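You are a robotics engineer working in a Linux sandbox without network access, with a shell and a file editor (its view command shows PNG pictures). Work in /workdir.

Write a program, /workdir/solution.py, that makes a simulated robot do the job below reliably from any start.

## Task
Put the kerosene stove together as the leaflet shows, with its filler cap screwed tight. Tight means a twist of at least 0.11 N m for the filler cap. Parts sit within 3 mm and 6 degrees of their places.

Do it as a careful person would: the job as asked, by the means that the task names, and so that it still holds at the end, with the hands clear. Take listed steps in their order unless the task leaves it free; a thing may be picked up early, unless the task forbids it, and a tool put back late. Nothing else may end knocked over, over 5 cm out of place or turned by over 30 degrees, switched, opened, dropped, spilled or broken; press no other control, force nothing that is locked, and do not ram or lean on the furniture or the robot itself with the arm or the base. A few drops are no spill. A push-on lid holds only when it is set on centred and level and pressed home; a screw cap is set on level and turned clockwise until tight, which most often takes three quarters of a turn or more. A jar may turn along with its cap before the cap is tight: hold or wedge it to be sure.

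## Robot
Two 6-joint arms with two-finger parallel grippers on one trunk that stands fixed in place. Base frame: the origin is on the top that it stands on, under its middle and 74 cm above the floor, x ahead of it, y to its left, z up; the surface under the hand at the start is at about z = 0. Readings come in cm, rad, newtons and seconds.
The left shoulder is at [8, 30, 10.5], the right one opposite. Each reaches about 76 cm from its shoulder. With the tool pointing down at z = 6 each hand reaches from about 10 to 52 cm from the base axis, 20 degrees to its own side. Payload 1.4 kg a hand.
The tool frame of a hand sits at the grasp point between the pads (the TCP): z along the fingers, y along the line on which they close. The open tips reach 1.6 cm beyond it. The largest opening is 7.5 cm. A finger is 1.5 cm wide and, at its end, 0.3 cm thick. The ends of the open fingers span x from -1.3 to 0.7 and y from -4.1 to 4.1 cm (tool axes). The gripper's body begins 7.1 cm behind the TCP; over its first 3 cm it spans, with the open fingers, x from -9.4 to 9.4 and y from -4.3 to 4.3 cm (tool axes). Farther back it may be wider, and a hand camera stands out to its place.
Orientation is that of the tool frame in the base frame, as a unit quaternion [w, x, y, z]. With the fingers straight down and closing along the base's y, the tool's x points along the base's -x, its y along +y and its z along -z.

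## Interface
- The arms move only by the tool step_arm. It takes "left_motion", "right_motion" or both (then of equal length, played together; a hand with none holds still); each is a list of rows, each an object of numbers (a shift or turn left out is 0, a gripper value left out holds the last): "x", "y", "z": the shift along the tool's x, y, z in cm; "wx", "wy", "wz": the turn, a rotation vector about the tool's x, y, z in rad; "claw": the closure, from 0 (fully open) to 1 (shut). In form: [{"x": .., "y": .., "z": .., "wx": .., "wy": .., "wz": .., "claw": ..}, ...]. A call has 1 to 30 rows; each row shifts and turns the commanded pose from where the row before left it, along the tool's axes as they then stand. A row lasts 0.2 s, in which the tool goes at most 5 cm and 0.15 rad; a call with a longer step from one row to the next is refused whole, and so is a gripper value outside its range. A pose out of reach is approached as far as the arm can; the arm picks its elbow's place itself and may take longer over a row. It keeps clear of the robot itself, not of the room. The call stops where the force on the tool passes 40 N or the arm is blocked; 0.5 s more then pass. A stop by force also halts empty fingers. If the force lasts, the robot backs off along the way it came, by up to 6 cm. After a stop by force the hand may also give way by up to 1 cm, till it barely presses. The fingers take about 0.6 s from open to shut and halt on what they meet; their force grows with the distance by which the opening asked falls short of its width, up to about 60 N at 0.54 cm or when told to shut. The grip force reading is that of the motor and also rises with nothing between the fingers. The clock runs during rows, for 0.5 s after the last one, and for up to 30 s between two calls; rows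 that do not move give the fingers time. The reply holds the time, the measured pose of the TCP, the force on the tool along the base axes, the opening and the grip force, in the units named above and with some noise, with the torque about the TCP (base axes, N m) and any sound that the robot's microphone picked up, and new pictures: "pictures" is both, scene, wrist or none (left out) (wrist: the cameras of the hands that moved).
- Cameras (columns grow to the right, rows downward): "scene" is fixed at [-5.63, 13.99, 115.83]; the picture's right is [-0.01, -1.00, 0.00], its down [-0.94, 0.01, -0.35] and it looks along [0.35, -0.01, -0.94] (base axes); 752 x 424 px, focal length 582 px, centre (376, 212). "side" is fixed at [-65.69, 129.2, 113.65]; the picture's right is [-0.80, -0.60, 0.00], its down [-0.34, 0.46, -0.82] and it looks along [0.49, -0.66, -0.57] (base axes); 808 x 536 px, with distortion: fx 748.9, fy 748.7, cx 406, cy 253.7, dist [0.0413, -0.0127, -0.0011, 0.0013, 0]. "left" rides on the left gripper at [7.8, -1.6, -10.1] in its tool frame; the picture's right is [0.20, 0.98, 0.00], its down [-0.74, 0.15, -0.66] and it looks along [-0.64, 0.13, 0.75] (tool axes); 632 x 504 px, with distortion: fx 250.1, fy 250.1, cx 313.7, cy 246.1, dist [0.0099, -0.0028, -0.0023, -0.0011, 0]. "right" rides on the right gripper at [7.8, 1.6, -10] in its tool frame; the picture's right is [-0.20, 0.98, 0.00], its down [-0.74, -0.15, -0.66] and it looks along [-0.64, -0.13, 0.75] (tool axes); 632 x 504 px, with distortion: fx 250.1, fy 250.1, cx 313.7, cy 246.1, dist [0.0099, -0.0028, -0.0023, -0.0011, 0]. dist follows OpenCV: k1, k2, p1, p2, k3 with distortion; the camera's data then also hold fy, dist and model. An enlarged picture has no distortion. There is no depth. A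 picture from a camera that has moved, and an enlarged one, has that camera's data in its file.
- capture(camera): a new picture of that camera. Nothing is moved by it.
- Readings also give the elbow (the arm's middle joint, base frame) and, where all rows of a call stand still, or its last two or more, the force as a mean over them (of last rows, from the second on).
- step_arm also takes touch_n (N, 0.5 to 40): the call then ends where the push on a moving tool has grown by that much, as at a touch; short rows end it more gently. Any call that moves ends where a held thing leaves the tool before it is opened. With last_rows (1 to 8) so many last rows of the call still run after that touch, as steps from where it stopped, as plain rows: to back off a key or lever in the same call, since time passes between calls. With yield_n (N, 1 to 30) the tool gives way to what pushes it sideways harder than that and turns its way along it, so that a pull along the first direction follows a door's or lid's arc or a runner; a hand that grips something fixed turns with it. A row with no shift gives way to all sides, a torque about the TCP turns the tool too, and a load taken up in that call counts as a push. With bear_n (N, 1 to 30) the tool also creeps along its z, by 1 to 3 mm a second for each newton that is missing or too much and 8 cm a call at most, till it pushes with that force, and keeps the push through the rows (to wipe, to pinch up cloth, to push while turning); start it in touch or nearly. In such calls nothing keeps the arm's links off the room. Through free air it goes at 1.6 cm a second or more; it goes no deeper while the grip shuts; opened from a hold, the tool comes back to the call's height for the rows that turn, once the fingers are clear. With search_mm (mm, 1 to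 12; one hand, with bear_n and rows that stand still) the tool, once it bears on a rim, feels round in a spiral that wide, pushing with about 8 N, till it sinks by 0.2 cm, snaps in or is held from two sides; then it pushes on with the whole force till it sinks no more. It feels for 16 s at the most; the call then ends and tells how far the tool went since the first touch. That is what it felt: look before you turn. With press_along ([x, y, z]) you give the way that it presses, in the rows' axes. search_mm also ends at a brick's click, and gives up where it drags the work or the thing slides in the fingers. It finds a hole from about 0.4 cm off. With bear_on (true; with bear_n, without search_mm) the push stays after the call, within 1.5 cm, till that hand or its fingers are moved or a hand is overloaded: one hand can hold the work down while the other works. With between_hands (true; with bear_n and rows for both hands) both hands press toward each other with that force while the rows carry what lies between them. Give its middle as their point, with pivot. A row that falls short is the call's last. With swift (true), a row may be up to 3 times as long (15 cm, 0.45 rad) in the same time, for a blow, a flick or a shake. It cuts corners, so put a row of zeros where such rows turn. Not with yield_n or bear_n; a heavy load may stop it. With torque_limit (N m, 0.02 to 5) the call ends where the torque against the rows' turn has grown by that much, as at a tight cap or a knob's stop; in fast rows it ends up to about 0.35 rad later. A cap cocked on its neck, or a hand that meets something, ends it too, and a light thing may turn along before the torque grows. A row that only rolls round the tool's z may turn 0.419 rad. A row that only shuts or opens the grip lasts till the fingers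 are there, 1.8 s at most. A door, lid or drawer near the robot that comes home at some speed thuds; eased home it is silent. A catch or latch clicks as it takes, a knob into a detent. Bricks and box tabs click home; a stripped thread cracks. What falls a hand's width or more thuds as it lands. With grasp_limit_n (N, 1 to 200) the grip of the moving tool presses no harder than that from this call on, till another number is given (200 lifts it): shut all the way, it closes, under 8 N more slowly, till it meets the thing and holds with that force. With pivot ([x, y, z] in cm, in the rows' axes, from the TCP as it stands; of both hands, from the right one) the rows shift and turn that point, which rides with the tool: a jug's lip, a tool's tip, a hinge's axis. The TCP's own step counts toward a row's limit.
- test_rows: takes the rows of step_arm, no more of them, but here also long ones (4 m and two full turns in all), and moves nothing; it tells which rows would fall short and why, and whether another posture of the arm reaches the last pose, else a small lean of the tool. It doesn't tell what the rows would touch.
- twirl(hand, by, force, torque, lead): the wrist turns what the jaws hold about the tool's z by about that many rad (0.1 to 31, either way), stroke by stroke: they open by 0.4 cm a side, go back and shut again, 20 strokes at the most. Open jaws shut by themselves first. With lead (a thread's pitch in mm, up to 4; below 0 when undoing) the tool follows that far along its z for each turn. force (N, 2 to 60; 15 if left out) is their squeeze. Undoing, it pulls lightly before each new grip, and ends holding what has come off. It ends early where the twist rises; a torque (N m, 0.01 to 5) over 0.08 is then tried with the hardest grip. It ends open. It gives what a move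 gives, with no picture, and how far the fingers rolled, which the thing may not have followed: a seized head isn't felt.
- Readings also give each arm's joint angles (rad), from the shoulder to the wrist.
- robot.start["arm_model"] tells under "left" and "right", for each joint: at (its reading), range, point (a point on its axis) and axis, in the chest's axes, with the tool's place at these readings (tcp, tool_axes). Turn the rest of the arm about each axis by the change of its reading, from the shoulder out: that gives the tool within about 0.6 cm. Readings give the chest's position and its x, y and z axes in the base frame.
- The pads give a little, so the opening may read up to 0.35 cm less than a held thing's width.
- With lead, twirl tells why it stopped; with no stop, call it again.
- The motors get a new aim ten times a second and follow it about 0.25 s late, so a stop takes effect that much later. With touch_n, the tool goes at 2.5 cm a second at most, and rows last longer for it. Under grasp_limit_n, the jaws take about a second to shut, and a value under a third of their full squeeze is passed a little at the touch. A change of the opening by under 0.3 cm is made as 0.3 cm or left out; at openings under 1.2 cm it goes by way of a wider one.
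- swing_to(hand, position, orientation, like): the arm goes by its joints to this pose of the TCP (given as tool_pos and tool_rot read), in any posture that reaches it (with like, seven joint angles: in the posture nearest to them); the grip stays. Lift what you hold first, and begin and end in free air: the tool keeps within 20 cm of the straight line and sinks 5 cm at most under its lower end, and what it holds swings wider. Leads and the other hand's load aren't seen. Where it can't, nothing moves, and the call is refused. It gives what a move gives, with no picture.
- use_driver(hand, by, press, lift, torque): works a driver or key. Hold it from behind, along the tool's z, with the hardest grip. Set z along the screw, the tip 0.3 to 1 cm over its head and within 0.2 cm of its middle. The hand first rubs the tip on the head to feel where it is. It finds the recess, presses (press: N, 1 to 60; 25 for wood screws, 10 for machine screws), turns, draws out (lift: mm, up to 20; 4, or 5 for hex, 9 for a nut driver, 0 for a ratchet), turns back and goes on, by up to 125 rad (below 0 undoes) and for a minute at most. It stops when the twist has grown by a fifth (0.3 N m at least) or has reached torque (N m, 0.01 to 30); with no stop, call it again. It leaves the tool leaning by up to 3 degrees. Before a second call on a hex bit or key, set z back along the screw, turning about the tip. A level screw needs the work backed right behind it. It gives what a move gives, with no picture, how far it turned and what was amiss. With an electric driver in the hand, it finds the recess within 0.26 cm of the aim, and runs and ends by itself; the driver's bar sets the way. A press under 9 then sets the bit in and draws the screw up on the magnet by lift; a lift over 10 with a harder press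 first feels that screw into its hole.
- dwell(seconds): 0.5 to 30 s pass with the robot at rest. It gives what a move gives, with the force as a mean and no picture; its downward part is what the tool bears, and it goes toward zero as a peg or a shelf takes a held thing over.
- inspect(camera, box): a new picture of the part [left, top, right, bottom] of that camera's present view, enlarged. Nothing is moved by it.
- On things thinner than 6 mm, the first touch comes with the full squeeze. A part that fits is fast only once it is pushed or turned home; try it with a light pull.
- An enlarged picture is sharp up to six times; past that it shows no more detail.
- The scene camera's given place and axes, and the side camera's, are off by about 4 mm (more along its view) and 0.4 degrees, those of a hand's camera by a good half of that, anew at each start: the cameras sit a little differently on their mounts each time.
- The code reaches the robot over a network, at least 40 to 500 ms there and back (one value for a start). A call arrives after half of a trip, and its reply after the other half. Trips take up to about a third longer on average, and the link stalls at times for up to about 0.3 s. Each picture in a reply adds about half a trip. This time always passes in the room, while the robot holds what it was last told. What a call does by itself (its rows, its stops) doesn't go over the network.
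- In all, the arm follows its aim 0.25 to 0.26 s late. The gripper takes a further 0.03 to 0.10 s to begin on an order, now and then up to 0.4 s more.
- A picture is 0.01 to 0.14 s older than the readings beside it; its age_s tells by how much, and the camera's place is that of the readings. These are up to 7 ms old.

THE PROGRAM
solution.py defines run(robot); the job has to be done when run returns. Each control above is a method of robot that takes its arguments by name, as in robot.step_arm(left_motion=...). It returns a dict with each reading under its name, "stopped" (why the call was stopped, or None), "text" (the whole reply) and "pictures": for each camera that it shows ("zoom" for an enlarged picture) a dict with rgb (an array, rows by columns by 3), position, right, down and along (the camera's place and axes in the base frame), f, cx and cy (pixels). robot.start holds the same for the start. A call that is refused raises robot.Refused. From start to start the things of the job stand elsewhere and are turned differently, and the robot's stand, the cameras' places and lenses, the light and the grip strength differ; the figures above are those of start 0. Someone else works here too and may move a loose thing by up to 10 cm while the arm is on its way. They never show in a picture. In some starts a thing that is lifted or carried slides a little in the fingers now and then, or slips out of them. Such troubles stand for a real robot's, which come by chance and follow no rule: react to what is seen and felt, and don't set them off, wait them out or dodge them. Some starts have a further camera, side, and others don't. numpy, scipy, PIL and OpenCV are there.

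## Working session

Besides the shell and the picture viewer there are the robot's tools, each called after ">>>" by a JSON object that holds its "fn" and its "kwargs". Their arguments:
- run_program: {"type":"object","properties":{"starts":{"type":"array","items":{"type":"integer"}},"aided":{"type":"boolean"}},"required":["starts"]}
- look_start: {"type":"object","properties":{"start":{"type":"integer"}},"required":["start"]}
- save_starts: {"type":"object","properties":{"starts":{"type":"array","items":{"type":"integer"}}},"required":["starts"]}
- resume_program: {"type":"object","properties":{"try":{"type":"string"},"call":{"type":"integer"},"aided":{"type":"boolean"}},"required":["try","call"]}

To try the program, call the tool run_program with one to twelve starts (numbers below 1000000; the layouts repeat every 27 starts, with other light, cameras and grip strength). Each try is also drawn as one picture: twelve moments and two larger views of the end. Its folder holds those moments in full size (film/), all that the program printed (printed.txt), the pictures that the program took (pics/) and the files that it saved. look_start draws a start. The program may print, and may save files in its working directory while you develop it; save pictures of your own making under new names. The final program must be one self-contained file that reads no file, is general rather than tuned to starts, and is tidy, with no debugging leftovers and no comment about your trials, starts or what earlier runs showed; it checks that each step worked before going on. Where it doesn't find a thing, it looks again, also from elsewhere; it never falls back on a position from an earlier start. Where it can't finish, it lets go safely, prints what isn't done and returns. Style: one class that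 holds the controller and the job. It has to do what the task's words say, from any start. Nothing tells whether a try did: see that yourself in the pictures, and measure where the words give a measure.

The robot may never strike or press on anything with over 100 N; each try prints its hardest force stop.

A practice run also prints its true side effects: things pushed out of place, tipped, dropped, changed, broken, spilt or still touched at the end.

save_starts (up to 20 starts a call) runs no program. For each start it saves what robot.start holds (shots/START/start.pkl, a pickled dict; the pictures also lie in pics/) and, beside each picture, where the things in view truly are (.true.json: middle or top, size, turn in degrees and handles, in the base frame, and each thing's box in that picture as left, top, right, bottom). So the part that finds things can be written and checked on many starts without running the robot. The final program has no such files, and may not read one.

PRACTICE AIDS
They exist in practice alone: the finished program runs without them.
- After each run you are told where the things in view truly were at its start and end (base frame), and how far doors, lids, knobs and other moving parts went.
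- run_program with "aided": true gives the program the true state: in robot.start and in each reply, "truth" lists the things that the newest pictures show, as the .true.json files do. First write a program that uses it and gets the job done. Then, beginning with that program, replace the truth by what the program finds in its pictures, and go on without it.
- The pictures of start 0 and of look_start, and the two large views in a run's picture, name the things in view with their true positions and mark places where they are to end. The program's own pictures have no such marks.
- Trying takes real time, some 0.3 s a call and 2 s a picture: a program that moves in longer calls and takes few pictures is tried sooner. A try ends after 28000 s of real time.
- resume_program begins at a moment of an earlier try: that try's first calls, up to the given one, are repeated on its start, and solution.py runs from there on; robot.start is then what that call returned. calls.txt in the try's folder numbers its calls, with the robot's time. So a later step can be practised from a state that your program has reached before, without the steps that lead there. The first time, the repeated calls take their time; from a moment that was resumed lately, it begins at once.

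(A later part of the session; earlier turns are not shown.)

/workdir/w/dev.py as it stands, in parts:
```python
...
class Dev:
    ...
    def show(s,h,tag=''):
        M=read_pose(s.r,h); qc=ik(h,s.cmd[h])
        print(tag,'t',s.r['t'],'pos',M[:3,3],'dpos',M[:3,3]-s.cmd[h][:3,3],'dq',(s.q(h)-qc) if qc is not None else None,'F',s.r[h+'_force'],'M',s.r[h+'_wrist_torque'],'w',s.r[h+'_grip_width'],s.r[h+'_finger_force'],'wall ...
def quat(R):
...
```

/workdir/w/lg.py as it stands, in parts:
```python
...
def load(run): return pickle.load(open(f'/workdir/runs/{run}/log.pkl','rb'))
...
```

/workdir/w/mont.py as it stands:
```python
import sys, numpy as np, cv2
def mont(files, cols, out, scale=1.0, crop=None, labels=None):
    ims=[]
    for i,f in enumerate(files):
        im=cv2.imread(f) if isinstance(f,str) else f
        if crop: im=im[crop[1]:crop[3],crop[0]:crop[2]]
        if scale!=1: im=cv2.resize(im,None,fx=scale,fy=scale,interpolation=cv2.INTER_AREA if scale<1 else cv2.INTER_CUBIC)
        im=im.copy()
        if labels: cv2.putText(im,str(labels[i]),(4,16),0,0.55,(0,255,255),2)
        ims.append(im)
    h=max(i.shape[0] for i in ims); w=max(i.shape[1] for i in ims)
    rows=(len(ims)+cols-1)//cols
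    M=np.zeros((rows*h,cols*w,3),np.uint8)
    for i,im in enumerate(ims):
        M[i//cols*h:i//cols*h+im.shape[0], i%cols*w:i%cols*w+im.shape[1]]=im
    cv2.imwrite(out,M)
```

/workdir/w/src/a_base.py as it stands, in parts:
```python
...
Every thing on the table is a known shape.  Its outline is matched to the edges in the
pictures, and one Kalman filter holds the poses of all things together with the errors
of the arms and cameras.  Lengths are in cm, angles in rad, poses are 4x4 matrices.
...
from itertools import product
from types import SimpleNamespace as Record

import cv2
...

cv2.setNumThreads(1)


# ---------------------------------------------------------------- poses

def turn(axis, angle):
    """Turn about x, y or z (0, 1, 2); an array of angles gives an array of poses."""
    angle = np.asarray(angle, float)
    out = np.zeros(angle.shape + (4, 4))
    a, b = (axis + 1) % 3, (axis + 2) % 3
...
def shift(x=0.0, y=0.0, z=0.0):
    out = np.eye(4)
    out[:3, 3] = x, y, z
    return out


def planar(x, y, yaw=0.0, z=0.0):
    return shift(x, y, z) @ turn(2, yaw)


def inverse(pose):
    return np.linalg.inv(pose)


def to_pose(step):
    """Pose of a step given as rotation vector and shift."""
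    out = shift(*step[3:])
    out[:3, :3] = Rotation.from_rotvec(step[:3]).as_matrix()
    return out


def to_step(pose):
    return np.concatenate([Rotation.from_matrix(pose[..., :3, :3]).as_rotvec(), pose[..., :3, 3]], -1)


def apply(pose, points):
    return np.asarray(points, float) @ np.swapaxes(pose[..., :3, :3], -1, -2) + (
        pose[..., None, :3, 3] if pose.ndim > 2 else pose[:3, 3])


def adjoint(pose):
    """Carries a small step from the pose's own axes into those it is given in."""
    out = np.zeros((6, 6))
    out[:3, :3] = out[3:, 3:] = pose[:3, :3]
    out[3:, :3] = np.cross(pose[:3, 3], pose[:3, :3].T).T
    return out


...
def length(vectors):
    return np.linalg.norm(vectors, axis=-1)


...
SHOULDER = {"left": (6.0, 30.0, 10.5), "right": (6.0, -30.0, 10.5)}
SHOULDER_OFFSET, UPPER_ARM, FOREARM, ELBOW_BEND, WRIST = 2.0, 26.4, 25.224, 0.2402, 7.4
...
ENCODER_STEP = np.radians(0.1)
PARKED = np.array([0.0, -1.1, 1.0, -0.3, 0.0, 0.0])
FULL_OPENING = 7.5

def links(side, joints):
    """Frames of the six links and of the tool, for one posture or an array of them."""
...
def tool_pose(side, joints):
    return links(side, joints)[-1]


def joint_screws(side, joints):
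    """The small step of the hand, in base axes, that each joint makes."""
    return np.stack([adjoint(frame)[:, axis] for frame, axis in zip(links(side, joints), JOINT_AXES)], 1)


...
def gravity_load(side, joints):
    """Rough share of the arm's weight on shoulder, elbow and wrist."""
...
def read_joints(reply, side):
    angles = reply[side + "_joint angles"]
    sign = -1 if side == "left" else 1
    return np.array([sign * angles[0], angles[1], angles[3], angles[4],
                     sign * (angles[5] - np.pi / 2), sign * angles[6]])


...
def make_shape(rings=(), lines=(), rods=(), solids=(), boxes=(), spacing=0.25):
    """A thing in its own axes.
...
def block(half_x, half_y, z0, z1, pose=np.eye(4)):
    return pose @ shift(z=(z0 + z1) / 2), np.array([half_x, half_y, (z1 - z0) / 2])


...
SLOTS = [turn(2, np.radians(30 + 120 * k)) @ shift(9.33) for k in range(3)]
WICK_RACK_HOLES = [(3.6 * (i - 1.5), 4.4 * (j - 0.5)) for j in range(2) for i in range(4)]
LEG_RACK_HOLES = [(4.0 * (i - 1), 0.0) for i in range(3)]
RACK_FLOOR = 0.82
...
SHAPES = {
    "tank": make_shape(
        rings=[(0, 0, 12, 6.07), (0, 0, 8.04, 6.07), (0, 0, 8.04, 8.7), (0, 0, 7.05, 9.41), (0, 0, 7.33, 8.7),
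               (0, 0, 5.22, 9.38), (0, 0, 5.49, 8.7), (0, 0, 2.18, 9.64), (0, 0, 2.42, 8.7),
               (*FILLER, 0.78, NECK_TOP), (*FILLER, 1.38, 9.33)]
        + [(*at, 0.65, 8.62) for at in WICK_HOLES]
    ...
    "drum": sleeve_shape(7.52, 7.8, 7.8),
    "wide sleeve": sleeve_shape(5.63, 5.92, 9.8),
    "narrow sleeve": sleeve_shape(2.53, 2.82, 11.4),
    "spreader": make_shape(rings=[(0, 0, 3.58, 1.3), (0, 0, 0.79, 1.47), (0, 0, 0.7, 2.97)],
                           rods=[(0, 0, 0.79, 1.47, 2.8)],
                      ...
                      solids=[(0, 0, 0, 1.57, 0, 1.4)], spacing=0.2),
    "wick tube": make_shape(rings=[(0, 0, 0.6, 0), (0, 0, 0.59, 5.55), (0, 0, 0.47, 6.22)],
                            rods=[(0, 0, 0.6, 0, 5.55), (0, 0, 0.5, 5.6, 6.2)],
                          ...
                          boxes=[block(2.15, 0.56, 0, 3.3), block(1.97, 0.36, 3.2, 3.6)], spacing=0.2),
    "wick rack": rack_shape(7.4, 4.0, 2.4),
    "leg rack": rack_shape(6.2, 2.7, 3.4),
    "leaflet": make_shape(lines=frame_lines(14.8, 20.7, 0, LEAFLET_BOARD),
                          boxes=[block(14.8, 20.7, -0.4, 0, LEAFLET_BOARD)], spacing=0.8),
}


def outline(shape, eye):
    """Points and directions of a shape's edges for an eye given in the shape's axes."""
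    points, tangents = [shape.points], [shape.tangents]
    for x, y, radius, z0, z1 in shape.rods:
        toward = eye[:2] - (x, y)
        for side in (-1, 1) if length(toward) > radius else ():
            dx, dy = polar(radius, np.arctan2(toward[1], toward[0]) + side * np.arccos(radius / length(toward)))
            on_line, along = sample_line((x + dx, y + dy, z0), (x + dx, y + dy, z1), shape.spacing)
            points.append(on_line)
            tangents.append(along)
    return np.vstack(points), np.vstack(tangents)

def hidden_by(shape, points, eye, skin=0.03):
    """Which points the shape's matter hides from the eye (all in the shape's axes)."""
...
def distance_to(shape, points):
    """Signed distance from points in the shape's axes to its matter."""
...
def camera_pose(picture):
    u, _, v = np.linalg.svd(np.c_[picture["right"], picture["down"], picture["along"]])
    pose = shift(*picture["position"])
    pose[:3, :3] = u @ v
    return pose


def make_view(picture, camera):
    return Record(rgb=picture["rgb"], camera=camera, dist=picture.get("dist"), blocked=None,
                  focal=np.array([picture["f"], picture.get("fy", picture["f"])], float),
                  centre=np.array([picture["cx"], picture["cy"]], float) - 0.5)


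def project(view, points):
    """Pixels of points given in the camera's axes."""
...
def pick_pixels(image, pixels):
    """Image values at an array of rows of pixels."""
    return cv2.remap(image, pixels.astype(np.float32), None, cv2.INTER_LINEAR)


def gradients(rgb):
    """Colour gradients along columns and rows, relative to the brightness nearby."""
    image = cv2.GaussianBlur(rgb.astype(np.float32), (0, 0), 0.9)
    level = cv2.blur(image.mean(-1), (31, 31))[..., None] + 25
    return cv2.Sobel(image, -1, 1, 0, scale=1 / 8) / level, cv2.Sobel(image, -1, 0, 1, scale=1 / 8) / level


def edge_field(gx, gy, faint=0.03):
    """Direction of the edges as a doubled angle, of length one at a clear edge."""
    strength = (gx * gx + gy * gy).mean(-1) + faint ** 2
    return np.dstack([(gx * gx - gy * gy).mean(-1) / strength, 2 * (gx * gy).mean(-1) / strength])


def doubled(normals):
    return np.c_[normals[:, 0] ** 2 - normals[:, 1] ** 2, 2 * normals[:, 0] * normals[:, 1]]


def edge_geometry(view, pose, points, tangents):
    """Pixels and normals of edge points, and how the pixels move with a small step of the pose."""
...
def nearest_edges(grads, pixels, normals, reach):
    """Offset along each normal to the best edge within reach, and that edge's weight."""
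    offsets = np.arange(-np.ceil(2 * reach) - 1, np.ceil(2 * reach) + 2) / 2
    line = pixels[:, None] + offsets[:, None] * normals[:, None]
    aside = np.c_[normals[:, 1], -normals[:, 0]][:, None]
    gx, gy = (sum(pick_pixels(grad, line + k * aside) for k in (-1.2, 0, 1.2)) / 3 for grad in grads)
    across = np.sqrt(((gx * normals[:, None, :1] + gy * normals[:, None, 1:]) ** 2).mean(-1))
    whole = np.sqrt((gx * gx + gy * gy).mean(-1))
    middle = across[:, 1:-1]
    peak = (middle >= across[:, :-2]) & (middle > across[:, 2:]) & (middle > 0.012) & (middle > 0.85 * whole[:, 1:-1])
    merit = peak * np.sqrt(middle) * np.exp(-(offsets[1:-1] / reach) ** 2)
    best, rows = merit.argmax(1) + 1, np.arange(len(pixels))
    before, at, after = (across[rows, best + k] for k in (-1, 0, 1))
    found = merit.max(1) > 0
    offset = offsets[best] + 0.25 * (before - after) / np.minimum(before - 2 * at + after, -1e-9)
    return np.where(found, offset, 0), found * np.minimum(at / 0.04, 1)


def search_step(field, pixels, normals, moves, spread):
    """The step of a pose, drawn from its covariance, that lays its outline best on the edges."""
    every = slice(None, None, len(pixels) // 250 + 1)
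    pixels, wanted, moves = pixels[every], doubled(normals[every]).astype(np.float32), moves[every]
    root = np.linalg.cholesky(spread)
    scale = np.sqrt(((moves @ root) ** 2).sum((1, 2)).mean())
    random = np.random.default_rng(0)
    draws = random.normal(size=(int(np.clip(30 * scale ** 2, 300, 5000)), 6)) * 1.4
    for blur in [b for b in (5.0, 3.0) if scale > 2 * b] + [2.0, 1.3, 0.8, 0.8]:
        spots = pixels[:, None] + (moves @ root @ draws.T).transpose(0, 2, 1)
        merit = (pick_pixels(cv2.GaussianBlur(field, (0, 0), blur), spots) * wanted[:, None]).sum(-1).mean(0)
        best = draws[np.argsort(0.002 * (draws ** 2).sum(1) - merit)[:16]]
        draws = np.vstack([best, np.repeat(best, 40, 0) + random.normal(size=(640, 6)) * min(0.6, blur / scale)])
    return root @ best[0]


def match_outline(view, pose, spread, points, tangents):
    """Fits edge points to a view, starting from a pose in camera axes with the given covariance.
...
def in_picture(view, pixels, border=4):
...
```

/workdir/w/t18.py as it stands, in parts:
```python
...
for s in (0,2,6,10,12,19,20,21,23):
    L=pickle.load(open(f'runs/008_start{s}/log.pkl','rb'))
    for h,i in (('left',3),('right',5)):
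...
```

View /workdir/w/m0.png

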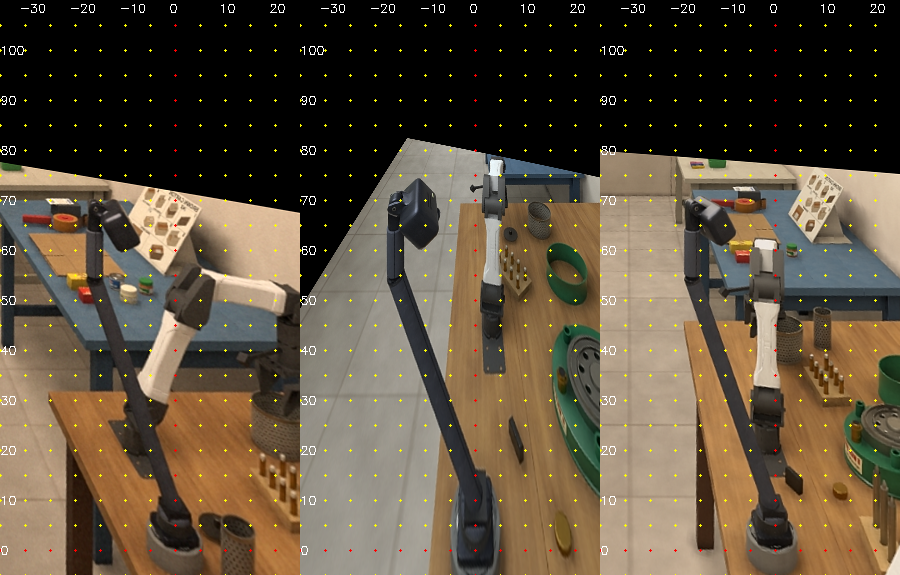

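```bash
cd /workdir/w/src; python3 - <<'E'
s=open('a_base.py').read()
s=s.replace('''spacing=0.8),
}
''','''spacing=0.8),
    "trunk": make_shape(
        solids=[(0, 0, 0, 5.2, 0, 4.5), (0, 0, 0, 4.0, 4, 11.5), (-16, 0, 0, 2, 53, 70)]
        + [(x, y, 0, 4.2, 0, 14) for x, y, _ in SHOULDER.values()],
        boxes=[block(1.7, 1.7, 0, 47, shift(z=10) @ turn(1, -0.35)), block(5, 7, 60, 72, shift(-11))]
        + [block(3.8, 10.2, 0, 0.8, shift(x, y)) for x, y, _ in SHOULDER.values()]),
}


def arm_shape(side, joints):
    """An arm as it hides things and as the other arm has to avoid it."""
    _, upper, fore, pitch, _, _, tool = links(side, joints)
    return make_shape(boxes=[block(4, 4, -3, UPPER_ARM + 3, upper), block(5, 3.5, -3, FOREARM + 3, fore),
                             block(7, 4, -3, WRIST + 3, pitch @ shift(-3)), block(9.8, 4.5, -17, 1.6, tool)])
''')
s+='''
def edge_map(view, pose, height):
    """Edge field and colours of a view as seen from above, on the level at this height."""
    grid = np.stack([*np.meshgrid(MAP_X, MAP_Y), np.full((len(MAP_Y), len(MAP_X)), height)], -1).astype(np.float32)
    points = (grid - pose[:3, 3].astype(np.float32)) @ pose[:3, :3].astype(np.float32)
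    pixels = project(view, points)
    seen = (in_picture(view, pixels) & (points[..., 2] > 0.45 * length(points))).astype(np.uint8)
    rgb = pick_pixels(view.rgb, pixels) * seen[..., None]
    return edge_field(*gradients(rgb)) * cv2.erode(seen, np.ones((7, 7), np.uint8))[..., None], rgb


def level_merit(field, points, tangents, yaw):
    """How well a level outline, turned by yaw, lies on the edges at each place of an edge map."""
    spots = np.round(apply(turn(2, yaw), points)[:, :2] / MAP_STEP).astype(int)
    half = abs(spots).max()
    kernel = np.zeros((2 * half + 1, 2 * half + 1, 2), np.float32)
    np.add.at(kernel, (spots[:, 1] + half, spots[:, 0] + half), doubled(apply(turn(2, yaw + np.pi / 2), tangents)))
    padded = cv2.copyMakeBorder(field, half, half, half, half, cv2.BORDER_CONSTANT)
    return cv2.matchTemplate(padded, kernel / len(points), cv2.TM_CCORR)


def peaks(merit, yaws, count, apart=1.5):
    """Poses on the table at the highest peaks of a merit map."""
    size = int(2 * apart / MAP_STEP) | 1
    rows, columns = np.nonzero((merit >= cv2.dilate(merit, np.ones((size, size), np.uint8))) & (merit > 0.08))
    order = np.argsort(-merit[rows, columns])[:count]
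    return [planar(MAP_X[j], MAP_Y[i], yaws[i, j]) for i, j in zip(rows[order], columns[order])]


def map_values(image, points):
    """Values of a map at points of the table."""
    return pick_pixels(image, (np.asarray(points)[None, :, :2] - (MAP_X[0], MAP_Y[0])) / MAP_STEP)[0]


MAP_STEP = 0.17
MAP_X, MAP_Y = np.arange(-14, 84, MAP_STEP), np.arange(-92, 88, MAP_STEP)

'''
open('a_base.py','w').write(s)
E
cat > b_est.py <<'E'

# How each kind of thing is sought: the levels of its outline, and over which angle that outline repeats.
SOUGHT = {"tank": ((6.07, 8.7), 0), "plate": ((2.1, 0.5), 0), "drum": ((7.8,), 0), "wide sleeve": ((9.8,), 0),
          "narrow sleeve": ((11.4,), 0), "spreader": ((1.3,), 0), "wick rack": ((2.4, 7.04), np.pi),
          "leg rack": ((3.4, 14.27), np.pi), "cap": ((1.46,), 0), "support": ((3.3,), np.pi)}
ON_TABLE = (0.002, 0.002, 0.03, 0.4, 0.4, 0.02)
ARM_DRIFT = np.array([0.0015, 0.0015, 0.0015, 0.0025, 0.0025, 0.003])
MODEL_NOISE = np.diag([0.002] * 3 + [0.015] * 3) ** 2


class Trouble(Exception):
    """A step that did not work."""


class StoveBuilder:
    """Finds the parts, plans the grips and carries out the leaflet's steps."""

    def __init__(self, robot):
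        self.robot = robot
        self.reply = robot.start
        self.state, self.spread = np.zeros(0), np.zeros((0, 0))
        self.things = []
        self.wood = self.table = None
        self.scene = self.new_thing("camera", None, camera_pose(robot.start["pictures"]["scene"]),
                                    (0.007, 0.007, 0.007, 0.4, 0.4, 0.9))
        self.trunk = self.new_thing("trunk", None, np.eye(4), np.zeros(6))
        self.arms = [self.new_arm(side) for side in SHOULDER]
        self.leaflet, self.tank, self.plate, self.drum, self.wide, self.narrow, self.spreader, self.cap = (
            self.new_thing(kind) for kind in
            ("leaflet", "tank", "plate", "drum", "wide sleeve", "narrow sleeve", "spreader", "cap"))
        self.wick_rack, self.leg_rack = self.new_thing("wick rack"), self.new_thing("leg rack")
        self.wicks = [self.new_thing("wick tube", self.wick_rack, shift(*at, RACK_FLOOR), (0.02, 0.02, 0, 0.04, 0.04, 0.02))
                      for at in WICK_RACK_HOLES]
        self.legs = [self.new_thing("leg", self.leg_rack, shift(*at, RACK_FLOOR), (0.015, 0.015, 0, 0.04, 0.04, 0.02))
                     for at in LEG_RACK_HOLES]
        self.supports = [self.new_thing("support") for _ in SLOTS]

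    # ------------------------------------------------------------ what is where

    def new_block(self, doubts):
        """Adds unknowns with these standard deviations to the filter."""
        block_ = slice(len(self.state), len(self.state) + len(doubts))
        self.state = np.pad(self.state, (0, len(doubts)))
        self.spread = np.pad(self.spread, (0, len(doubts)))
        self.spread[block_, block_] = np.diag(np.square(doubts))
        return block_

    def new_thing(self, kind, parent=None, base=None, doubts=np.zeros(6)):
        thing = Record(kind=kind, shape=SHAPES.get(kind), parent=parent, base=base, block=self.new_block(doubts),
                       arm=None, placed=False, number=len(self.things))
        self.things.append(thing)
        return thing

    def new_arm(self, side):
        joints = read_joints(self.reply, side)
        arm = Record(side=side, joints=joints, command=joints, play=np.zeros(6), bias=np.zeros(6),
                     opening=self.reply[side + "_grip_width"], held=None,
                     errors=self.new_block([0.03] * 6 + [0.01, 0.01, 0.015] + [0.0015] * 3),
                     drift=self.new_block(ARM_DRIFT))
        self.state[arm.errors][6:] = 0.005, 0.005, 0.025, 0.003, 0.001, 0.001
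        arm.hand = self.new_thing("hand", None, np.eye(4))
        arm.hand.arm = arm
        arm.body = self.new_thing("arm", None, np.eye(4))
        arm.body.shape = arm_shape(side, joints)
        mount = inverse(tool_pose(side, joints)) @ camera_pose(self.reply["pictures"][side])
        arm.camera = self.new_thing("camera", arm.hand, mount, (0.003, 0.003, 0.003, 0.15, 0.15, 0.3))
        return arm

    def put(self, thing, parent, base, doubts=np.zeros(6)):
        """Starts a thing's estimate anew, at a pose in the axes of its parent."""
        thing.parent, thing.base = parent, base
        self.state[thing.block] = self.spread[thing.block] = self.spread[:, thing.block] = 0
        self.spread[thing.block, thing.block] = np.diag(np.square(doubts))

    def loosen(self, block_, doubts):
        self.spread[block_, block_] += np.diag(np.square(doubts))

    def joint_errors(self, arm, joints, play):
        """Matrix that gives, from the filter's state, what the true joints differ from their readings."""
        errors = np.zeros((6, len(self.state)))
        errors[:, arm.drift] = np.eye(6)
        errors[:, arm.errors] = np.c_[np.eye(6), np.eye(6)[:, 1:4] * gravity_load(arm.side, joints),
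                                      np.diag(play)[:, [0, 4, 5]]]
        return errors

    def true_joints(self, arm):
        return arm.joints + self.joint_errors(arm, arm.joints, arm.play) @ self.state

    def frame(self, thing):
        """A thing's pose, and the small step in base axes that each unknown gives it."""
        if thing is None:
            return np.eye(4), np.zeros((6, len(self.state)))
        if thing.arm:
            arm, joints = thing.arm, self.true_joints(thing.arm)
            return tool_pose(arm.side, joints), joint_screws(arm.side, joints) @ self.joint_errors(arm, arm.joints, arm.play)
        pose, slopes = self.frame(thing.parent)
        pose = pose @ thing.base @ to_pose(self.state[thing.block])
        slopes[:, thing.block] += adjoint(pose)
        return pose, slopes

    def pose(self, thing, within=None):
        """A thing's pose in base axes or in those of another thing."""
        if within is not None:
            return inverse(self.pose(within)) @ self.pose(thing)
        if thing.arm:
            return tool_pose(thing.arm.side, self.true_joints(thing.arm))
        return (np.eye(4) if thing.parent is None else self.pose(thing.parent)) @ thing.base @ to_pose(self.state[thing.block])

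    def known(self, thing):
        return thing is None or (thing.base is not None and self.known(thing.parent))

    def solid_things(self):
        return [thing for thing in self.things if thing.shape and self.known(thing)]

    def family(self, thing):
        """The thing and all that stands in it."""
        return [thing] + [member for child in self.things if child.parent is thing for member in self.family(child)]

    def relative(self, view, thing):
        """A thing's pose in a view's camera axes, and how the unknowns move it in its own axes."""
        (camera, camera_slopes), (pose, slopes) = self.frame(view.camera), self.frame(thing)
        return inverse(camera) @ pose, adjoint(inverse(pose)) @ (slopes - camera_slopes)

    def edges_in_view(self, view, thing, whole=False):
        """The edge points of a thing, or of its whole family, that nothing hides; in the thing's axes."""
        camera, own = self.pose(view.camera), inverse(self.pose(thing))
        eye, points, tangents = camera[:3, 3], [], []
        for member in self.family(thing) if whole else [thing]:
            pose = self.pose(member)
            on_edge, along = outline(member.shape, apply(inverse(pose), eye))
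            points.append(apply(pose, on_edge))
            tangents.append(along @ pose[:3, :3].T)
        points, tangents = np.vstack(points), np.vstack(tangents)
        ahead = apply(inverse(camera), points)
        keep = in_picture(view, project(view, ahead)) & (ahead[:, 2] > 2)
        for other in self.solid_things():
            if keep.any() and not (other.kind == "arm" and view.camera is not self.scene):
                local = inverse(self.pose(other))
                keep[keep] = ~hidden_by(other.shape, apply(local, points[keep]), apply(local, eye))
        return apply(own, points[keep]), tangents[keep] @ own[:3, :3].T

    def match(self, view, thing, whole=False, extra=np.zeros(6)):
        """Fits a thing to a view without changing the estimate; extra is further doubt about its pose."""
        points, tangents = self.edges_in_view(view, thing, whole)
        if len(points) < 12:
            return Record(share=0.0, surprise=0.0, count=0)
        pose, slopes = self.relative(view, thing)
        spread = slopes @ self.spread @ slopes.T + MODEL_NOISE + np.diag(np.square(extra))
        fit = match_outline(view, pose, spread, points, tangents)
        fit.pose, fit.extra = pose @ to_pose(fit.step), extra
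        return fit

    def accept(self, view, thing, fit):
        """Takes a fit into the filter."""
        self.loosen(thing.block, fit.extra)
        before = self.state.copy()
        for _ in range(3):
            pose, slopes = self.relative(view, thing)
            spread = slopes @ self.spread @ slopes.T + MODEL_NOISE
            step = to_step(inverse(pose) @ fit.pose) + slopes @ (self.state - before)
            self.state = before + self.spread @ slopes.T @ np.linalg.solve(spread, step)
        gain = self.spread @ slopes.T
        self.spread = self.spread - gain @ np.linalg.solve(np.eye(6) + fit.information @ spread, fit.information) @ gain.T
        self.spread = (self.spread + self.spread.T) / 2

    def see(self, view, thing, least=0.45, **options):
        """Whether the thing shows where it is expected; if so, the estimate is improved."""
        fit = self.match(view, thing, **options)
        good = fit.share > least and fit.surprise < 40
        if good:
            self.accept(view, thing, fit)
        return good

    # ------------------------------------------------------------ finding things

    def scene_view(self):
        """The scene camera's picture, pieced together from enlarged parts."""
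        picture = self.robot.capture(camera="scene")["pictures"]["scene"]
        height, width = picture["rgb"].shape[:2]
        view = make_view(picture, self.scene)
        view.rgb, view.dist = np.zeros((3 * height, 3 * width, 3), np.uint8), None
        view.focal, view.centre = 3 * view.focal, 3 * view.centre + 1
        for column, row in product(range(3), repeat=2):
            left, top = int(column * 0.33 * width), int(row * 0.33 * height)
            box = [left, top, left + int(0.34 * width), top + int(0.34 * height)]
            tile = make_view(self.robot.inspect(camera="scene", box=box)["pictures"]["zoom"], self.scene)
            scale = view.focal / tile.focal
            cv2.warpAffine(tile.rgb, np.c_[np.diag(scale), view.centre - scale * tile.centre], view.rgb.shape[1::-1],
                           view.rgb, cv2.INTER_LINEAR, cv2.BORDER_TRANSPARENT)
        return view

    def learn_table(self, view):
        """Notes the colour and extent of the table, and where the leaflet stands."""
        rgb = edge_map(view, self.pose(view.camera), 0)[1].astype(np.float32) + 4
        middle = rgb[np.ix_(abs(MAP_Y) < 40, abs(MAP_X - 30) < 25)].reshape(-1, 3)
        wood = np.median(middle[middle[:, 0] > middle[:, 1]], 0)
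        tint = np.log(cv2.blur(rgb, (5, 5)) / wood)
        wooden = (tint.max(-1) - tint.min(-1) < 0.28) & (tint.mean(-1) > -1)
        wooden = cv2.morphologyEx(wooden.astype(np.uint8), cv2.MORPH_OPEN, np.ones((11, 11), np.uint8))
        _, labels, sizes, _ = cv2.connectedComponentsWithStats(wooden)
        largest = np.argwhere(labels == 1 + sizes[1:, cv2.CC_STAT_AREA].argmax())
        self.table = np.zeros_like(wooden)
        cv2.fillConvexPoly(self.table, cv2.convexHull(largest[:, ::-1].astype(np.int32)), 1)
        self.find_leaflet(view, np.clip(tint[..., 2], 0, 0.7) * self.table)

    def find_leaflet(self, view, paper):
        """The leaflet's foot is a straight border between paper and wood, with wood at both ends."""
        best = -np.inf, None
        coarse = cv2.resize(paper, None, fx=1 / 3, fy=1 / 3, interpolation=cv2.INTER_AREA)
        step = 3 * MAP_STEP

        def strip(yaw, x0, x1, y0, y1):
            spots = apply(turn(2, yaw), [(x0, y0, 0), (x1, y0, 0), (x1, y1, 0), (x0, y1, 0)])[:, :2] / step + 56
            kernel = cv2.fillConvexPoly(np.zeros((113, 113), np.float32), np.round(spots * 8).astype(np.int32), 1, shift=3)
            return cv2.filter2D(coarse, -1, kernel / kernel.sum(), borderType=cv2.BORDER_CONSTANT)

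        for yaw in np.radians(np.arange(-90, 90, 3)):
            merit = (3 * strip(yaw, 0.3, 2.5, -20.7, 20.7) - 2 * strip(yaw, -2.5, -0.3, -20.7, 20.7)
                     - strip(yaw, 0, 2, 21.5, 25) - strip(yaw, 0, 2, -25, -21.5))
            row, column = np.unravel_index(merit.argmax(), merit.shape)
            if merit.max() > best[0]:
                best = merit.max(), planar(MAP_X[3 * column + 1], MAP_Y[3 * row + 1], yaw)
        self.put(self.leaflet, None, best[1], (0, 0, 0.02, 0.5, 0.8, 0))
        self.see(view, self.leaflet, 0.25)

    def proposals(self, view, thing):
        """Likely poses of a thing that stands on the table."""
        levels, period = SOUGHT[thing.kind]
        self.put(thing, None, np.eye(4))
        members = [(member.shape, self.pose(member)) for member in self.family(thing)]
        thing.base = None
        points = np.vstack([apply(pose, shape.points) for shape, pose in members])
        tangents = np.vstack([shape.tangents @ pose[:3, :3].T for shape, pose in members])
        layers = [(edge_map(view, self.pose(view.camera), level)[0], points[chosen], tangents[chosen]) for level in levels
                  for chosen in [(abs(points[:, 2] - level) < 0.06) & (abs(tangents[:, 2]) < 0.1)] if chosen.any()]
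        best, yaws = np.zeros((2,) + self.table.shape, np.float32)
        for yaw in np.arange(0, period or 0.001, 0.3 / thing.shape.radius):
            merit = sum(level_merit(*layer, yaw) for layer in layers) / len(layers)
            yaws[merit > best] = yaw
            best = np.maximum(best, merit)
        return peaks(best * self.table, yaws, 12)

    def best_turn(self, view, thing, pose):
        """The turn of a round thing at which its holes and sockets lie on edges."""
        seen = inverse(self.pose(view.camera)) @ pose
        shape = thing.shape
        low = np.maximum(project(view, apply(seen, shape.hull)).min(0) - 10, 0).astype(int)
        high = (project(view, apply(seen, shape.hull)).max(0) + 10).astype(int)
        field = cv2.GaussianBlur(edge_field(*gradients(view.rgb[low[1]:high[1], low[0]:high[0]])), (0, 0), 1)

        def merit(yaw):
            pixels, normals, _ = edge_geometry(view, seen @ turn(2, yaw), shape.points[::2], shape.tangents[::2])
            return (pick_pixels(field, (pixels - low)[None])[0] * doubled(normals)).sum()

        return pose @ turn(2, max(np.radians(np.arange(-180, 180, 1.5)), key=merit))

    def is_free(self, thing, pose):
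        """Whether a thing could stand at this pose without being inside another."""
        rim = apply(pose, np.vstack([thing.shape.hull * (0.85, 0.85, 0), (0, 0, 0)]) + (0, 0, 0.4))
        for other in self.solid_things():
            local = apply(inverse(self.pose(other)), rim)
            if other is self.leaflet:
                inside = (local[:, 0] > 0) & (abs(local[:, 1]) < 22)
            elif len(other.shape.solids) and other is not self.trunk:
                inside = length(local[:, :2]) < other.shape.radius
            else:
                inside = distance_to(other.shape, local) < 0
            if inside.any() and other not in self.family(thing):
                return False
        return True

    def find(self, view, thing):
        """Seeks a thing anywhere on the table."""
        best = None
        for pose in [pose for pose in self.proposals(view, thing) if self.is_free(thing, pose)][:6]:
            if thing in (self.tank, self.plate):
                pose = self.best_turn(view, thing, pose)
            self.put(thing, None, pose, ON_TABLE)
            fit = self.match(view, thing, whole=True)
            fit.base = pose
            if best is None or fit.share > best.share:
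                best = fit
        if best is None or best.share < 0.3:
            thing.base = None
            return False
        self.put(thing, None, best.base, ON_TABLE)
        self.accept(view, thing, best)
        return True

E
cd /workdir; cat > w/build.py <<'E'
import glob
s=''.join(open(f).read() for f in sorted(glob.glob('/workdir/w/src/[a-z]_*.py')))
open('/workdir/w/stove.py','w').write(s)
E
cat > w/dbg.py <<'E'
import sys,pickle,time,cv2,numpy as np,json
sys.path.insert(0,'/workdir/w')
from mont import mont
np.set_printoptions(precision=3,suppress=True,linewidth=200)
import stove as S
from stove import *
def overlay(b,view,things,k=1,im=None,col=(0,0,255)):
    if im is None: im=cv2.resize(np.ascontiguousarray(view.rgb[...,::-1]),None,fx=k,fy=k,interpolation=cv2.INTER_CUBIC if k>1 else cv2.INTER_AREA)
    for t in things:
        P,_=b.edges_in_view(view,t)
        for u in project(view,apply(b.pose(t,view.camera),P)): cv2.circle(im,(int(((u[0]+.5)*k-.5)*8),int(((u[1]+.5)*k-.5)*8)),5,col,-1,cv2.LINE_AA,3)
    return im
E
cat > w/t20.py <<'E'
from dbg import *
class R:
    def __init__(s,L): s.start=L[0][2]; s.q=[r for n,k,r in L if k.get('camera')=='scene']
    def capture(s,**k): return s.q.pop(0)
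    inspect=capture
ims=[]
for s in map(int,sys.argv[1:]):
    L=pickle.load(open(f'runs/008_start{s}/log.pkl','rb')); b=StoveBuilder(R(L)); t0=time.time()
    for a in b.arms: a.body.shape=arm_shape(a.side,PARKED)
    v=b.scene_view(); b.learn_table(v); m=b.match; log=[]
    def mm(*a,**k):
        f=m(*a,**k); log.append(round(f.share,2)); return f
    b.match=mm; out=[]
    for t in [b.tank,b.plate,b.drum,b.wide,b.narrow,b.spreader,b.wick_rack,b.leg_rack,b.cap]+b.supports:
        log.clear(); ok=b.find(v,t); out.append(f'{t.kind} {[float(x) for x in sorted(log)[::-1][:2]]}')
    print(s,'%.0fs'%(time.time()-t0),'; '.join(out))
    im=edge_map(v,b.pose(b.scene),0)[1][...,::-1].copy(); im[b.table==0]//=2
    for t in b.solid_things():
        if t.kind not in ('arm','trunk'):
            P=apply(b.pose(t),t.shape.points); e=b.pose(b.scene)[:3,3]; P=e+(P-e)*(e[2]/(e[2]-P[:,2:]))
            for u in (P[:,:2]-(MAP_X[0],MAP_Y[0]))/MAP_STEP: cv2.circle(im,(int(u[0]),int(u[1])),1,(0,0,255),-1)
    ims.append(im.transpose(1,0,2)[::-1,::-1])
mont(ims,3,'w/m0.png',.6,labels=sys.argv[1:])
E
python3 w/build.py; time python3 w/t20.py 0 2 6 10 12 19 20 21 23
```

```text
Traceback (most recent call last):
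  File "/workdir/w/t20.py", line 15, in <module>
    log.clear(); ok=b.find(v,t); out.append(f'{t.kind} {[float(x) for x in sorted(log)[::-1][:2]]}')
                    ~~~~~~^^^^^
  File "/workdir/w/stove.py", line 791, in find
    for pose in [pose for pose in self.proposals(view, thing) if self.is_free(thing, pose)][:6]:
                                                                 ~~~~~~~~~~~~^^^^^^^^^^^^^
  File "/workdir/w/stove.py", line 784, in is_free
    if inside.any() and other not in self.family(thing):
                        ^^^^^^^^^^^^^^^^^^^^^^^^^^^^^^^
ValueError: The truth value of an array with more than one element is ambiguous. Use a.any() or a.all()

real	0m26.991s
user	0m24.007s
sys	0m0.454s
```

```bash
cd /workdir; python3 - <<'E'
s=open('w/src/a_base.py').read()
s=s.replace("from types import SimpleNamespace as Record\n","")
s=s.replace('''cv2.setNumThreads(1)
''','''cv2.setNumThreads(1)


class Record:
    """A bundle of named values."""

    def __init__(self, **values):
        self.__dict__.update(values)
''')
open('w/src/a_base.py','w').write(s)
E
python3 w/build.py; wc -l w/src/*; python3 -m cProfile -s cumtime w/t20.py 0 | head -40 | cut -c1-250
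```

```text
  522 w/src/a_base.py
  289 w/src/b_est.py
  811 total
0 26s tank [0.82, 0.15]; plate [0.52, 0.19]; drum [0.81, 0.19]; wide sleeve [0.94, 0.21]; narrow sleeve [0.81, 0.2]; spreader [0.78]; wick rack [0.64, 0.43]; leg rack [0.15, 0.14]; cap [0.76]; support [0.71, 0.43]; support [0.42, 0.31]; support [0.3,
         1618150 function calls (1597901 primitive calls) in 27.036 seconds

   Ordered by: cumulative time

   ncalls  tottime  percall  cumtime  percall filename:lineno(function)
    380/1    0.004    0.000   27.039   27.039 {built-in method builtins.exec}
        1    0.012    0.012   27.039   27.039 t20.py:1(<module>)
       12    0.001    0.000   24.666    2.055 stove.py:794(find)
       12    0.288    0.024   20.485    1.707 stove.py:748(proposals)
      749    0.090    0.000   18.488    0.025 {built-in method builtins.sum}
      640    0.007    0.000   18.279    0.029 stove.py:760(<genexpr>)
      401    0.027    0.000   18.272    0.046 stove.py:497(level_merit)
      401   17.934    0.045   17.934    0.045 {matchTemplate}
       51    0.004    0.000    3.186    0.062 stove.py:664(match)
       50    0.000    0.000    3.106    0.062 t20.py:11(mm)
       51    0.028    0.001    2.945    0.058 stove.py:439(match_outline)
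       56    0.004    0.000    2.738    0.049 __init__.py:1(<module>)
    20270    2.376    0.000    2.376    0.000 {method 'reduce' of 'numpy.ufunc' objects}
       51    0.550    0.011    2.079    0.041 stove.py:423(search_step)
       18    0.162    0.009    2.049    0.114 stove.py:487(edge_map)
     1210    0.004    0.000    1.206    0.001 {method 'mean' of 'numpy.ndarray' objects}
     1262    0.072    0.000    1.203    0.001 _methods.py:117(_mean)
        1    0.008    0.008    1.070    1.070 stove.py:714(learn_table)
    473/1    0.006    0.000    1.022    1.022 <frozen importlib._bootstrap>:1349(_find_and_load)
    472/1    0.002    0.000    1.022    1.022 <frozen importlib._bootstrap>:1304(_find_and_load_unlocked)
    451/1    0.002    0.000    1.022    1.022 <frozen importlib._bootstrap>:911(_load_unlocked)
    366/1    0.001    0.000    1.022    1.022 <frozen importlib._bootstrap_external>:1017(exec_module)
   1112/3    0.005    0.000    1.022    0.341 <frozen importlib._bootstrap>:480(_call_with_frames_removed)
        1    0.000    0.000    1.022    1.022 dbg.py:1(<module>)
       81    0.095    0.001    0.962    0.012 stove.py:386(edge_field)
    454/7    0.001    0.000    0.917    0.131 {built-in method builtins.__import__}
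       12    0.000    0.000    0.905    0.075 stove.py:765(best_turn)
        1    0.005    0.005    0.829    0.829 stove.py:728(find_leaflet)
     3717    0.003    0.000    0.792    0.000 {method 'sum' of 'numpy.ndarray' objects}
     3717    0.002    0.000    0.789    0.000 _methods.py:49(_sum)
      977    0.003    0.000    0.768    0.001 {built-in method builtins.max}
     2880    0.025    0.000    0.764    0.000 stove.py:773(merit)
        1    0.000    0.000    0.745    0.745 stove.py:1(<module>)
      240    0.003    0.000    0.740    0.003 stove.py:734(strip)
```

View /workdir/w/m0.png

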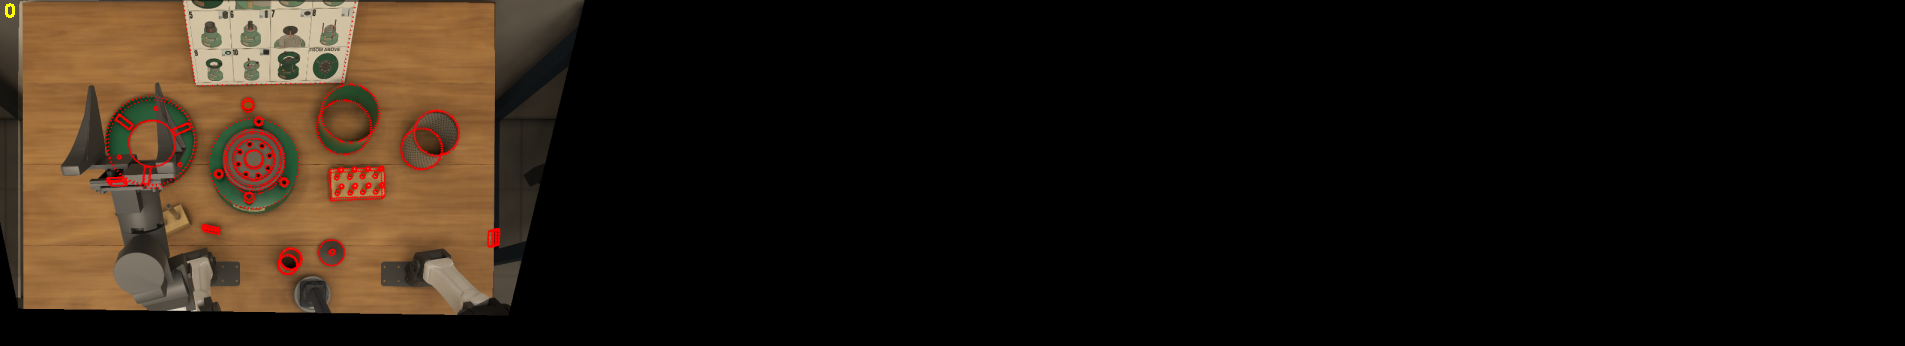

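```bash
cd /workdir; python3 - <<'E'
import sys; sys.path.insert(0,'w')
from dbg import *
for s in (0,2,6,10,12,19,20,21,23):
    L=pickle.load(open(f'runs/008_start{s}/log.pkl','rb'))
    r=[r for n,k,r in L if n=='step_arm']
    print(s,len(r),read_joints(r[-1],'left'),read_joints(r[-1],'right'),r[-1]['stopped'])
print(r[-1]['text'][:900])
E
```

```text
0 2 [ 0.255 -0.592  1.117  0.499  0.204 -0.141] [ 0.098 -0.583  1.072  0.534  0.066 -0.035] None
2 2 [-0.005 -1.082  0.998 -0.288 -0.003  0.003] [-0.002 -1.082  0.988 -0.279  0.002 -0.009] None
6 2 [-0.003 -1.089  0.998 -0.283 -0.002  0.002] [-0.01  -1.1    1.016 -0.288  0.002  0.002] None
10 2 [ 0.002 -1.093  1.009 -0.302  0.004 -0.003] [-0.009 -1.086  0.993 -0.281 -0.005  0.   ] None
12 2 [-0.002 -1.089  1.002 -0.29   0.004 -0.002] [ 0.002 -1.079  0.988 -0.288 -0.002  0.003] None
19 2 [ 0.007 -1.103  1.021 -0.302 -0.002 -0.003] [-0.003 -1.082  0.991 -0.279  0.     0.003] None
20 2 [ 0.023 -0.597  1.11   0.487  0.032 -0.026] [ 0.18  -0.588  1.098  0.503  0.132 -0.084] None
21 2 [ 0.003 -1.1    1.023 -0.3    0.004 -0.002] [ 0.005 -1.094  1.005 -0.295 -0.004  0.002] None
23 2 [-0.007 -1.094  1.009 -0.295 -0.002  0.003] [ 0.003 -1.077  0.983 -0.279  0.002 -0.003] None
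t: 7.9
left_tool_pos: [-28.35, 30.3, 70.46]
left_tool_rot: [0.982, -0.002, -0.189, -0.002]
left_force: [-3.3, 1.0, 5.1]
left_wrist_torque: [-0.02, 0.08, 0.0]
left_grip_width: 7.51
left_finger_force: 0.0
left_joint angles: [0.007, -1.094, 0.0, 1.009, -0.295, 1.573, -0.003]
left_elbow: [-15.51, 30.21, 22.6]
right_tool_pos: [-28.2, -30.16, 70.82]
right_tool_rot: [0.983, 0.001, -0.186, 0.0]
right_force: [2.1, -0.6, -2.9]
right_wrist_torque: [0.02, -0.07, -0.01]
right_grip_width: 7.51
right_finger_force: 0.0
right_joint angles: [0.003, -1.077, 0.0, 0.983, -0.279, 1.573, -0.003]
right_elbow: [-15.2, -30.1, 23.0]
left joints allow a turn about the tool's z of: [2.094, -2.094]
right joints allow a turn about the tool's z of: [2.094, -2.094]
chest position: [-0.0, 0.01, 10.51]
chest axes: [[1.0, 0.0, 0.0], [0.0, 1.0, 0.0], [0.0, 0.0, 1.0]]
```

```bash
cd /workdir; python3 - <<'E'
s=open('w/src/a_base.py').read()
s=s.replace('''PARKED = np.array([0.0, -1.1, 1.0, -0.3, 0.0, 0.0])
''','''TUCKED = np.array([0.0, -0.45, 1.45, 1.4, 0.0, 0.0])
PARKED = {"left": np.array([2.35, 0.1, 1.3, 1.2, 0.0, 0.0]), "right": np.array([-2.35, 0.1, 1.3, 1.2, 0.0, 0.0])}
''')
a=s.index('def edge_map(')
s=s[:a]+'''MAP_STEP = 0.3
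MAP_X, MAP_Y = np.arange(-14, 84, MAP_STEP), np.arange(-92, 88, MAP_STEP)


def edge_map(view, pose, height):
    """Edge field and colours of a view as seen from above, on the level at this height."""
    x, y = np.meshgrid(*((axis[:, None] + np.array([-0.25, 0.25]) * MAP_STEP).ravel().astype(np.float32)
                         for axis in (MAP_X, MAP_Y)))
    points = cv2.transform(np.dstack([x, y, np.full_like(x, height)]), inverse(pose)[:3])
    pixels = project(view, points)
    seen = (in_picture(view, pixels) & (points[..., 2] > 0.5 * np.hypot(points[..., 0], points[..., 1]))).astype(np.uint8)
    rgb = pick_pixels(view.rgb, pixels) * seen[..., None]
    field = edge_field(*gradients(rgb)) * cv2.erode(seen, np.ones((7, 7), np.uint8))[..., None]
    return [cv2.resize(image, (len(MAP_X), len(MAP_Y)), interpolation=cv2.INTER_AREA) for image in (field, rgb)]


def level_merit(field, points, tangents, yaw):
    """How well a level outline, turned by yaw, lies on the edges at each place of an edge map."""
    spots = np.round(apply(turn(2, yaw), points)[:, :2] / MAP_STEP).astype(int)
    half = abs(spots).max()
    kernel = np.zeros((2 * half + 1, 2 * half + 1, 2), np.float32)
    np.add.at(kernel, (spots[:, 1] + half, spots[:, 0] + half), doubled(apply(turn(2, yaw + np.pi / 2), tangents)))
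    padded = cv2.copyMakeBorder(field, half, half, half, half, cv2.BORDER_CONSTANT)
    return cv2.matchTemplate(padded, kernel / len(points), cv2.TM_CCORR)


def peaks(merit, yaws, count, apart=1.5):
    """Poses on the table at the highest peaks of a merit map."""
    size = int(2 * apart / MAP_STEP) | 1
    rows, columns = np.nonzero((merit >= cv2.dilate(merit, np.ones((size, size), np.uint8))) & (merit > 0.08))
    order = np.argsort(-merit[rows, columns])[:count]
    return [planar(MAP_X[j], MAP_Y[i], yaws[i, j]) for i, j in zip(rows[order], columns[order])]


def map_values(image, points):
    """Values of a map at points of the table."""
    return pick_pixels(image, (np.asarray(points)[None, :, :2] - (MAP_X[0], MAP_Y[0])) / MAP_STEP)[0]

'''
s=s.replace('''    level = cv2.blur(image.mean(-1), (31, 31))[..., None] + 25''','''    level = cv2.blur(channel_mean(image), (31, 31))[..., None] + 25''')
s=s.replace('''    strength = (gx * gx + gy * gy).mean(-1) + faint ** 2
    return np.dstack([(gx * gx - gy * gy).mean(-1) / strength, 2 * (gx * gy).mean(-1) / strength])''','''    xx, xy, yy = channel_mean(gx * gx), channel_mean(gx * gy), channel_mean(gy * gy)
    return np.dstack([xx - yy, 2 * xy]) / (xx + yy + faint ** 2)[..., None]''')
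s=s.replace('''def gradients(rgb):''','''def channel_mean(image):
    return (image[..., 0] + image[..., 1] + image[..., 2]) / 3


def gradients(rgb):''')
s=s.replace('''    across = np.sqrt(((gx * normals[:, None, :1] + gy * normals[:, None, 1:]) ** 2).mean(-1))
    whole = np.sqrt((gx * gx + gy * gy).mean(-1))''','''    across = np.sqrt(channel_mean((gx * normals[:, None, :1] + gy * normals[:, None, 1:]) ** 2))
    whole = np.sqrt(channel_mean(gx * gx + gy * gy))''')
s=s.replace('''        spots = pixels[:, None] + (moves @ root @ draws.T).transpose(0, 2, 1)
        merit = (pick_pixels(cv2.GaussianBlur(field, (0, 0), blur), spots) * wanted[:, None]).sum(-1).mean(0)
''','''        spots = slopes @ np.c_[draws, np.ones(len(draws))].T.astype(np.float32)
        found = cv2.remap(cv2.GaussianBlur(field, (0, 0), blur), spots[0], spots[1], cv2.INTER_LINEAR)
        merit = (wanted[:, 0] @ found[..., 0] + wanted[:, 1] @ found[..., 1]) / len(wanted)
''')
s=s.replace('''    random = np.random.default_rng(0)
    draws =''','''    slopes = np.concatenate([moves @ root, pixels[..., None]], -1).transpose(1, 0, 2).astype(np.float32)
    random = np.random.default_rng(0)
    draws =''')
open('w/src/a_base.py','w').write(s)
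s=open('w/src/b_est.py').read()
s=s.replace("cv2.blur(rgb, (5, 5))","cv2.blur(rgb, (3, 3))").replace("np.ones((11, 11), np.uint8))\n        _, labels","np.ones((7, 7), np.uint8))\n        _, labels")
s=s.replace("fx=1 / 3, fy=1 / 3","fx=0.5, fy=0.5").replace("step = 3 * MAP_STEP","step = 2 * MAP_STEP").replace("MAP_X[3 * column + 1], MAP_Y[3 * row + 1]","MAP_X[2 * column], MAP_Y[2 * row]")
s=s.replace("0.3 / thing.shape.radius","0.45 / thing.shape.radius").replace("yaws, 12)","yaws, 40)")
open('w/src/b_est.py','w').write(s)
E
sed -i 's/arm_shape(a.side,PARKED)/arm_shape(a.side,np.array([0,-1.1,1,-.3,0,0]))/; s/,.6,labels/,1,labels/' w/t20.py
python3 w/build.py; time python3 w/t20.py 2 6 10 12 19 21 23
```

```text
2 13s tank [0.87, 0.15]; plate [0.84, 0.16]; drum [0.48, 0.47]; wide sleeve [0.73, 0.71]; narrow sleeve [0.91, 0.26]; spreader [0.83, 0.15]; wick rack [0.58, 0.45]; leg rack [0.77, 0.48]; cap [0.71, 0.39]; support [0.83, 0.8]; support [0.8, 0.77]; support [0.76, 0.35]
6 15s tank [0.19, 0.12]; plate [0.91, 0.21]; drum [0.27, 0.25]; wide sleeve [0.77, 0.43]; narrow sleeve [0.77, 0.33]; spreader [0.86, 0.27]; wick rack [0.73, 0.53]; leg rack [0.77, 0.52]; cap [0.9, 0.46]; support [0.77, 0.76]; support [0.76, 0.73]; support [0.73, 0.38]
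10 18s tank [0.71, 0.15]; plate [0.88, 0.13]; drum [0.49, 0.27]; wide sleeve [0.55, 0.28]; narrow sleeve [0.8, 0.16]; spreader [0.73, 0.28]; wick rack [0.59, 0.43]; leg rack [0.84, 0.53]; cap [0.85, 0.43]; support [0.37, 0.29]; support [0.32, 0.29]; support [0.3, 0.3]
12 12s tank [0.81, 0.14]; plate [0.88, 0.11]; drum [0.52, 0.26]; wide sleeve [0.62, 0.27]; narrow sleeve [0.85, 0.22]; spreader [0.92, 0.37]; wick rack [0.64, 0.47]; leg rack [0.79, 0.5]; cap [0.82, 0.22]; support [0.79, 0.75]; support [0.75, 0.71]; support [0.71, 0.25]
19 12s tank [0.82, 0.15]; plate [0.88, 0.12]; drum [0.47, 0.4]; wide sleeve [0.74, 0.17]; narrow sleeve [0.87, 0.86]; spreader [0.91]; wick rack [0.64, 0.49]; leg rack [0.71, 0.7]; cap [0.92, 0.28]; support [0.81, 0.73]; support [0.73, 0.69]; support [0.69, 0.29]
21 13s tank [0.84, 0.13]; plate [0.92, 0.13]; drum [0.43, 0.23]; wide sleeve [0.85, 0.27]; narrow sleeve [0.82, 0.17]; spreader [0.92, 0.36]; wick rack [0.7, 0.5]; leg rack [0.78, 0.51]; cap [0.85, 0.36]; support [0.89, 0.72]; support [0.72, 0.38]; support [0.35, 0.31]
23 12s tank [0.8, 0.17]; plate [0.85, 0.15]; drum [0.57, 0.25]; wide sleeve [0.58, 0.51]; narrow sleeve [0.89, 0.28]; spreader [0.88, 0.39]; wick rack [0.52, 0.4]; leg rack [0.79, 0.59]; cap [0.72, 0.39]; support [0.9, 0.8]; support [0.8, 0.78]; support [0.78, 0.39]
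real	1m35.992s
user	1m35.910s
sys	0m2.178s
```

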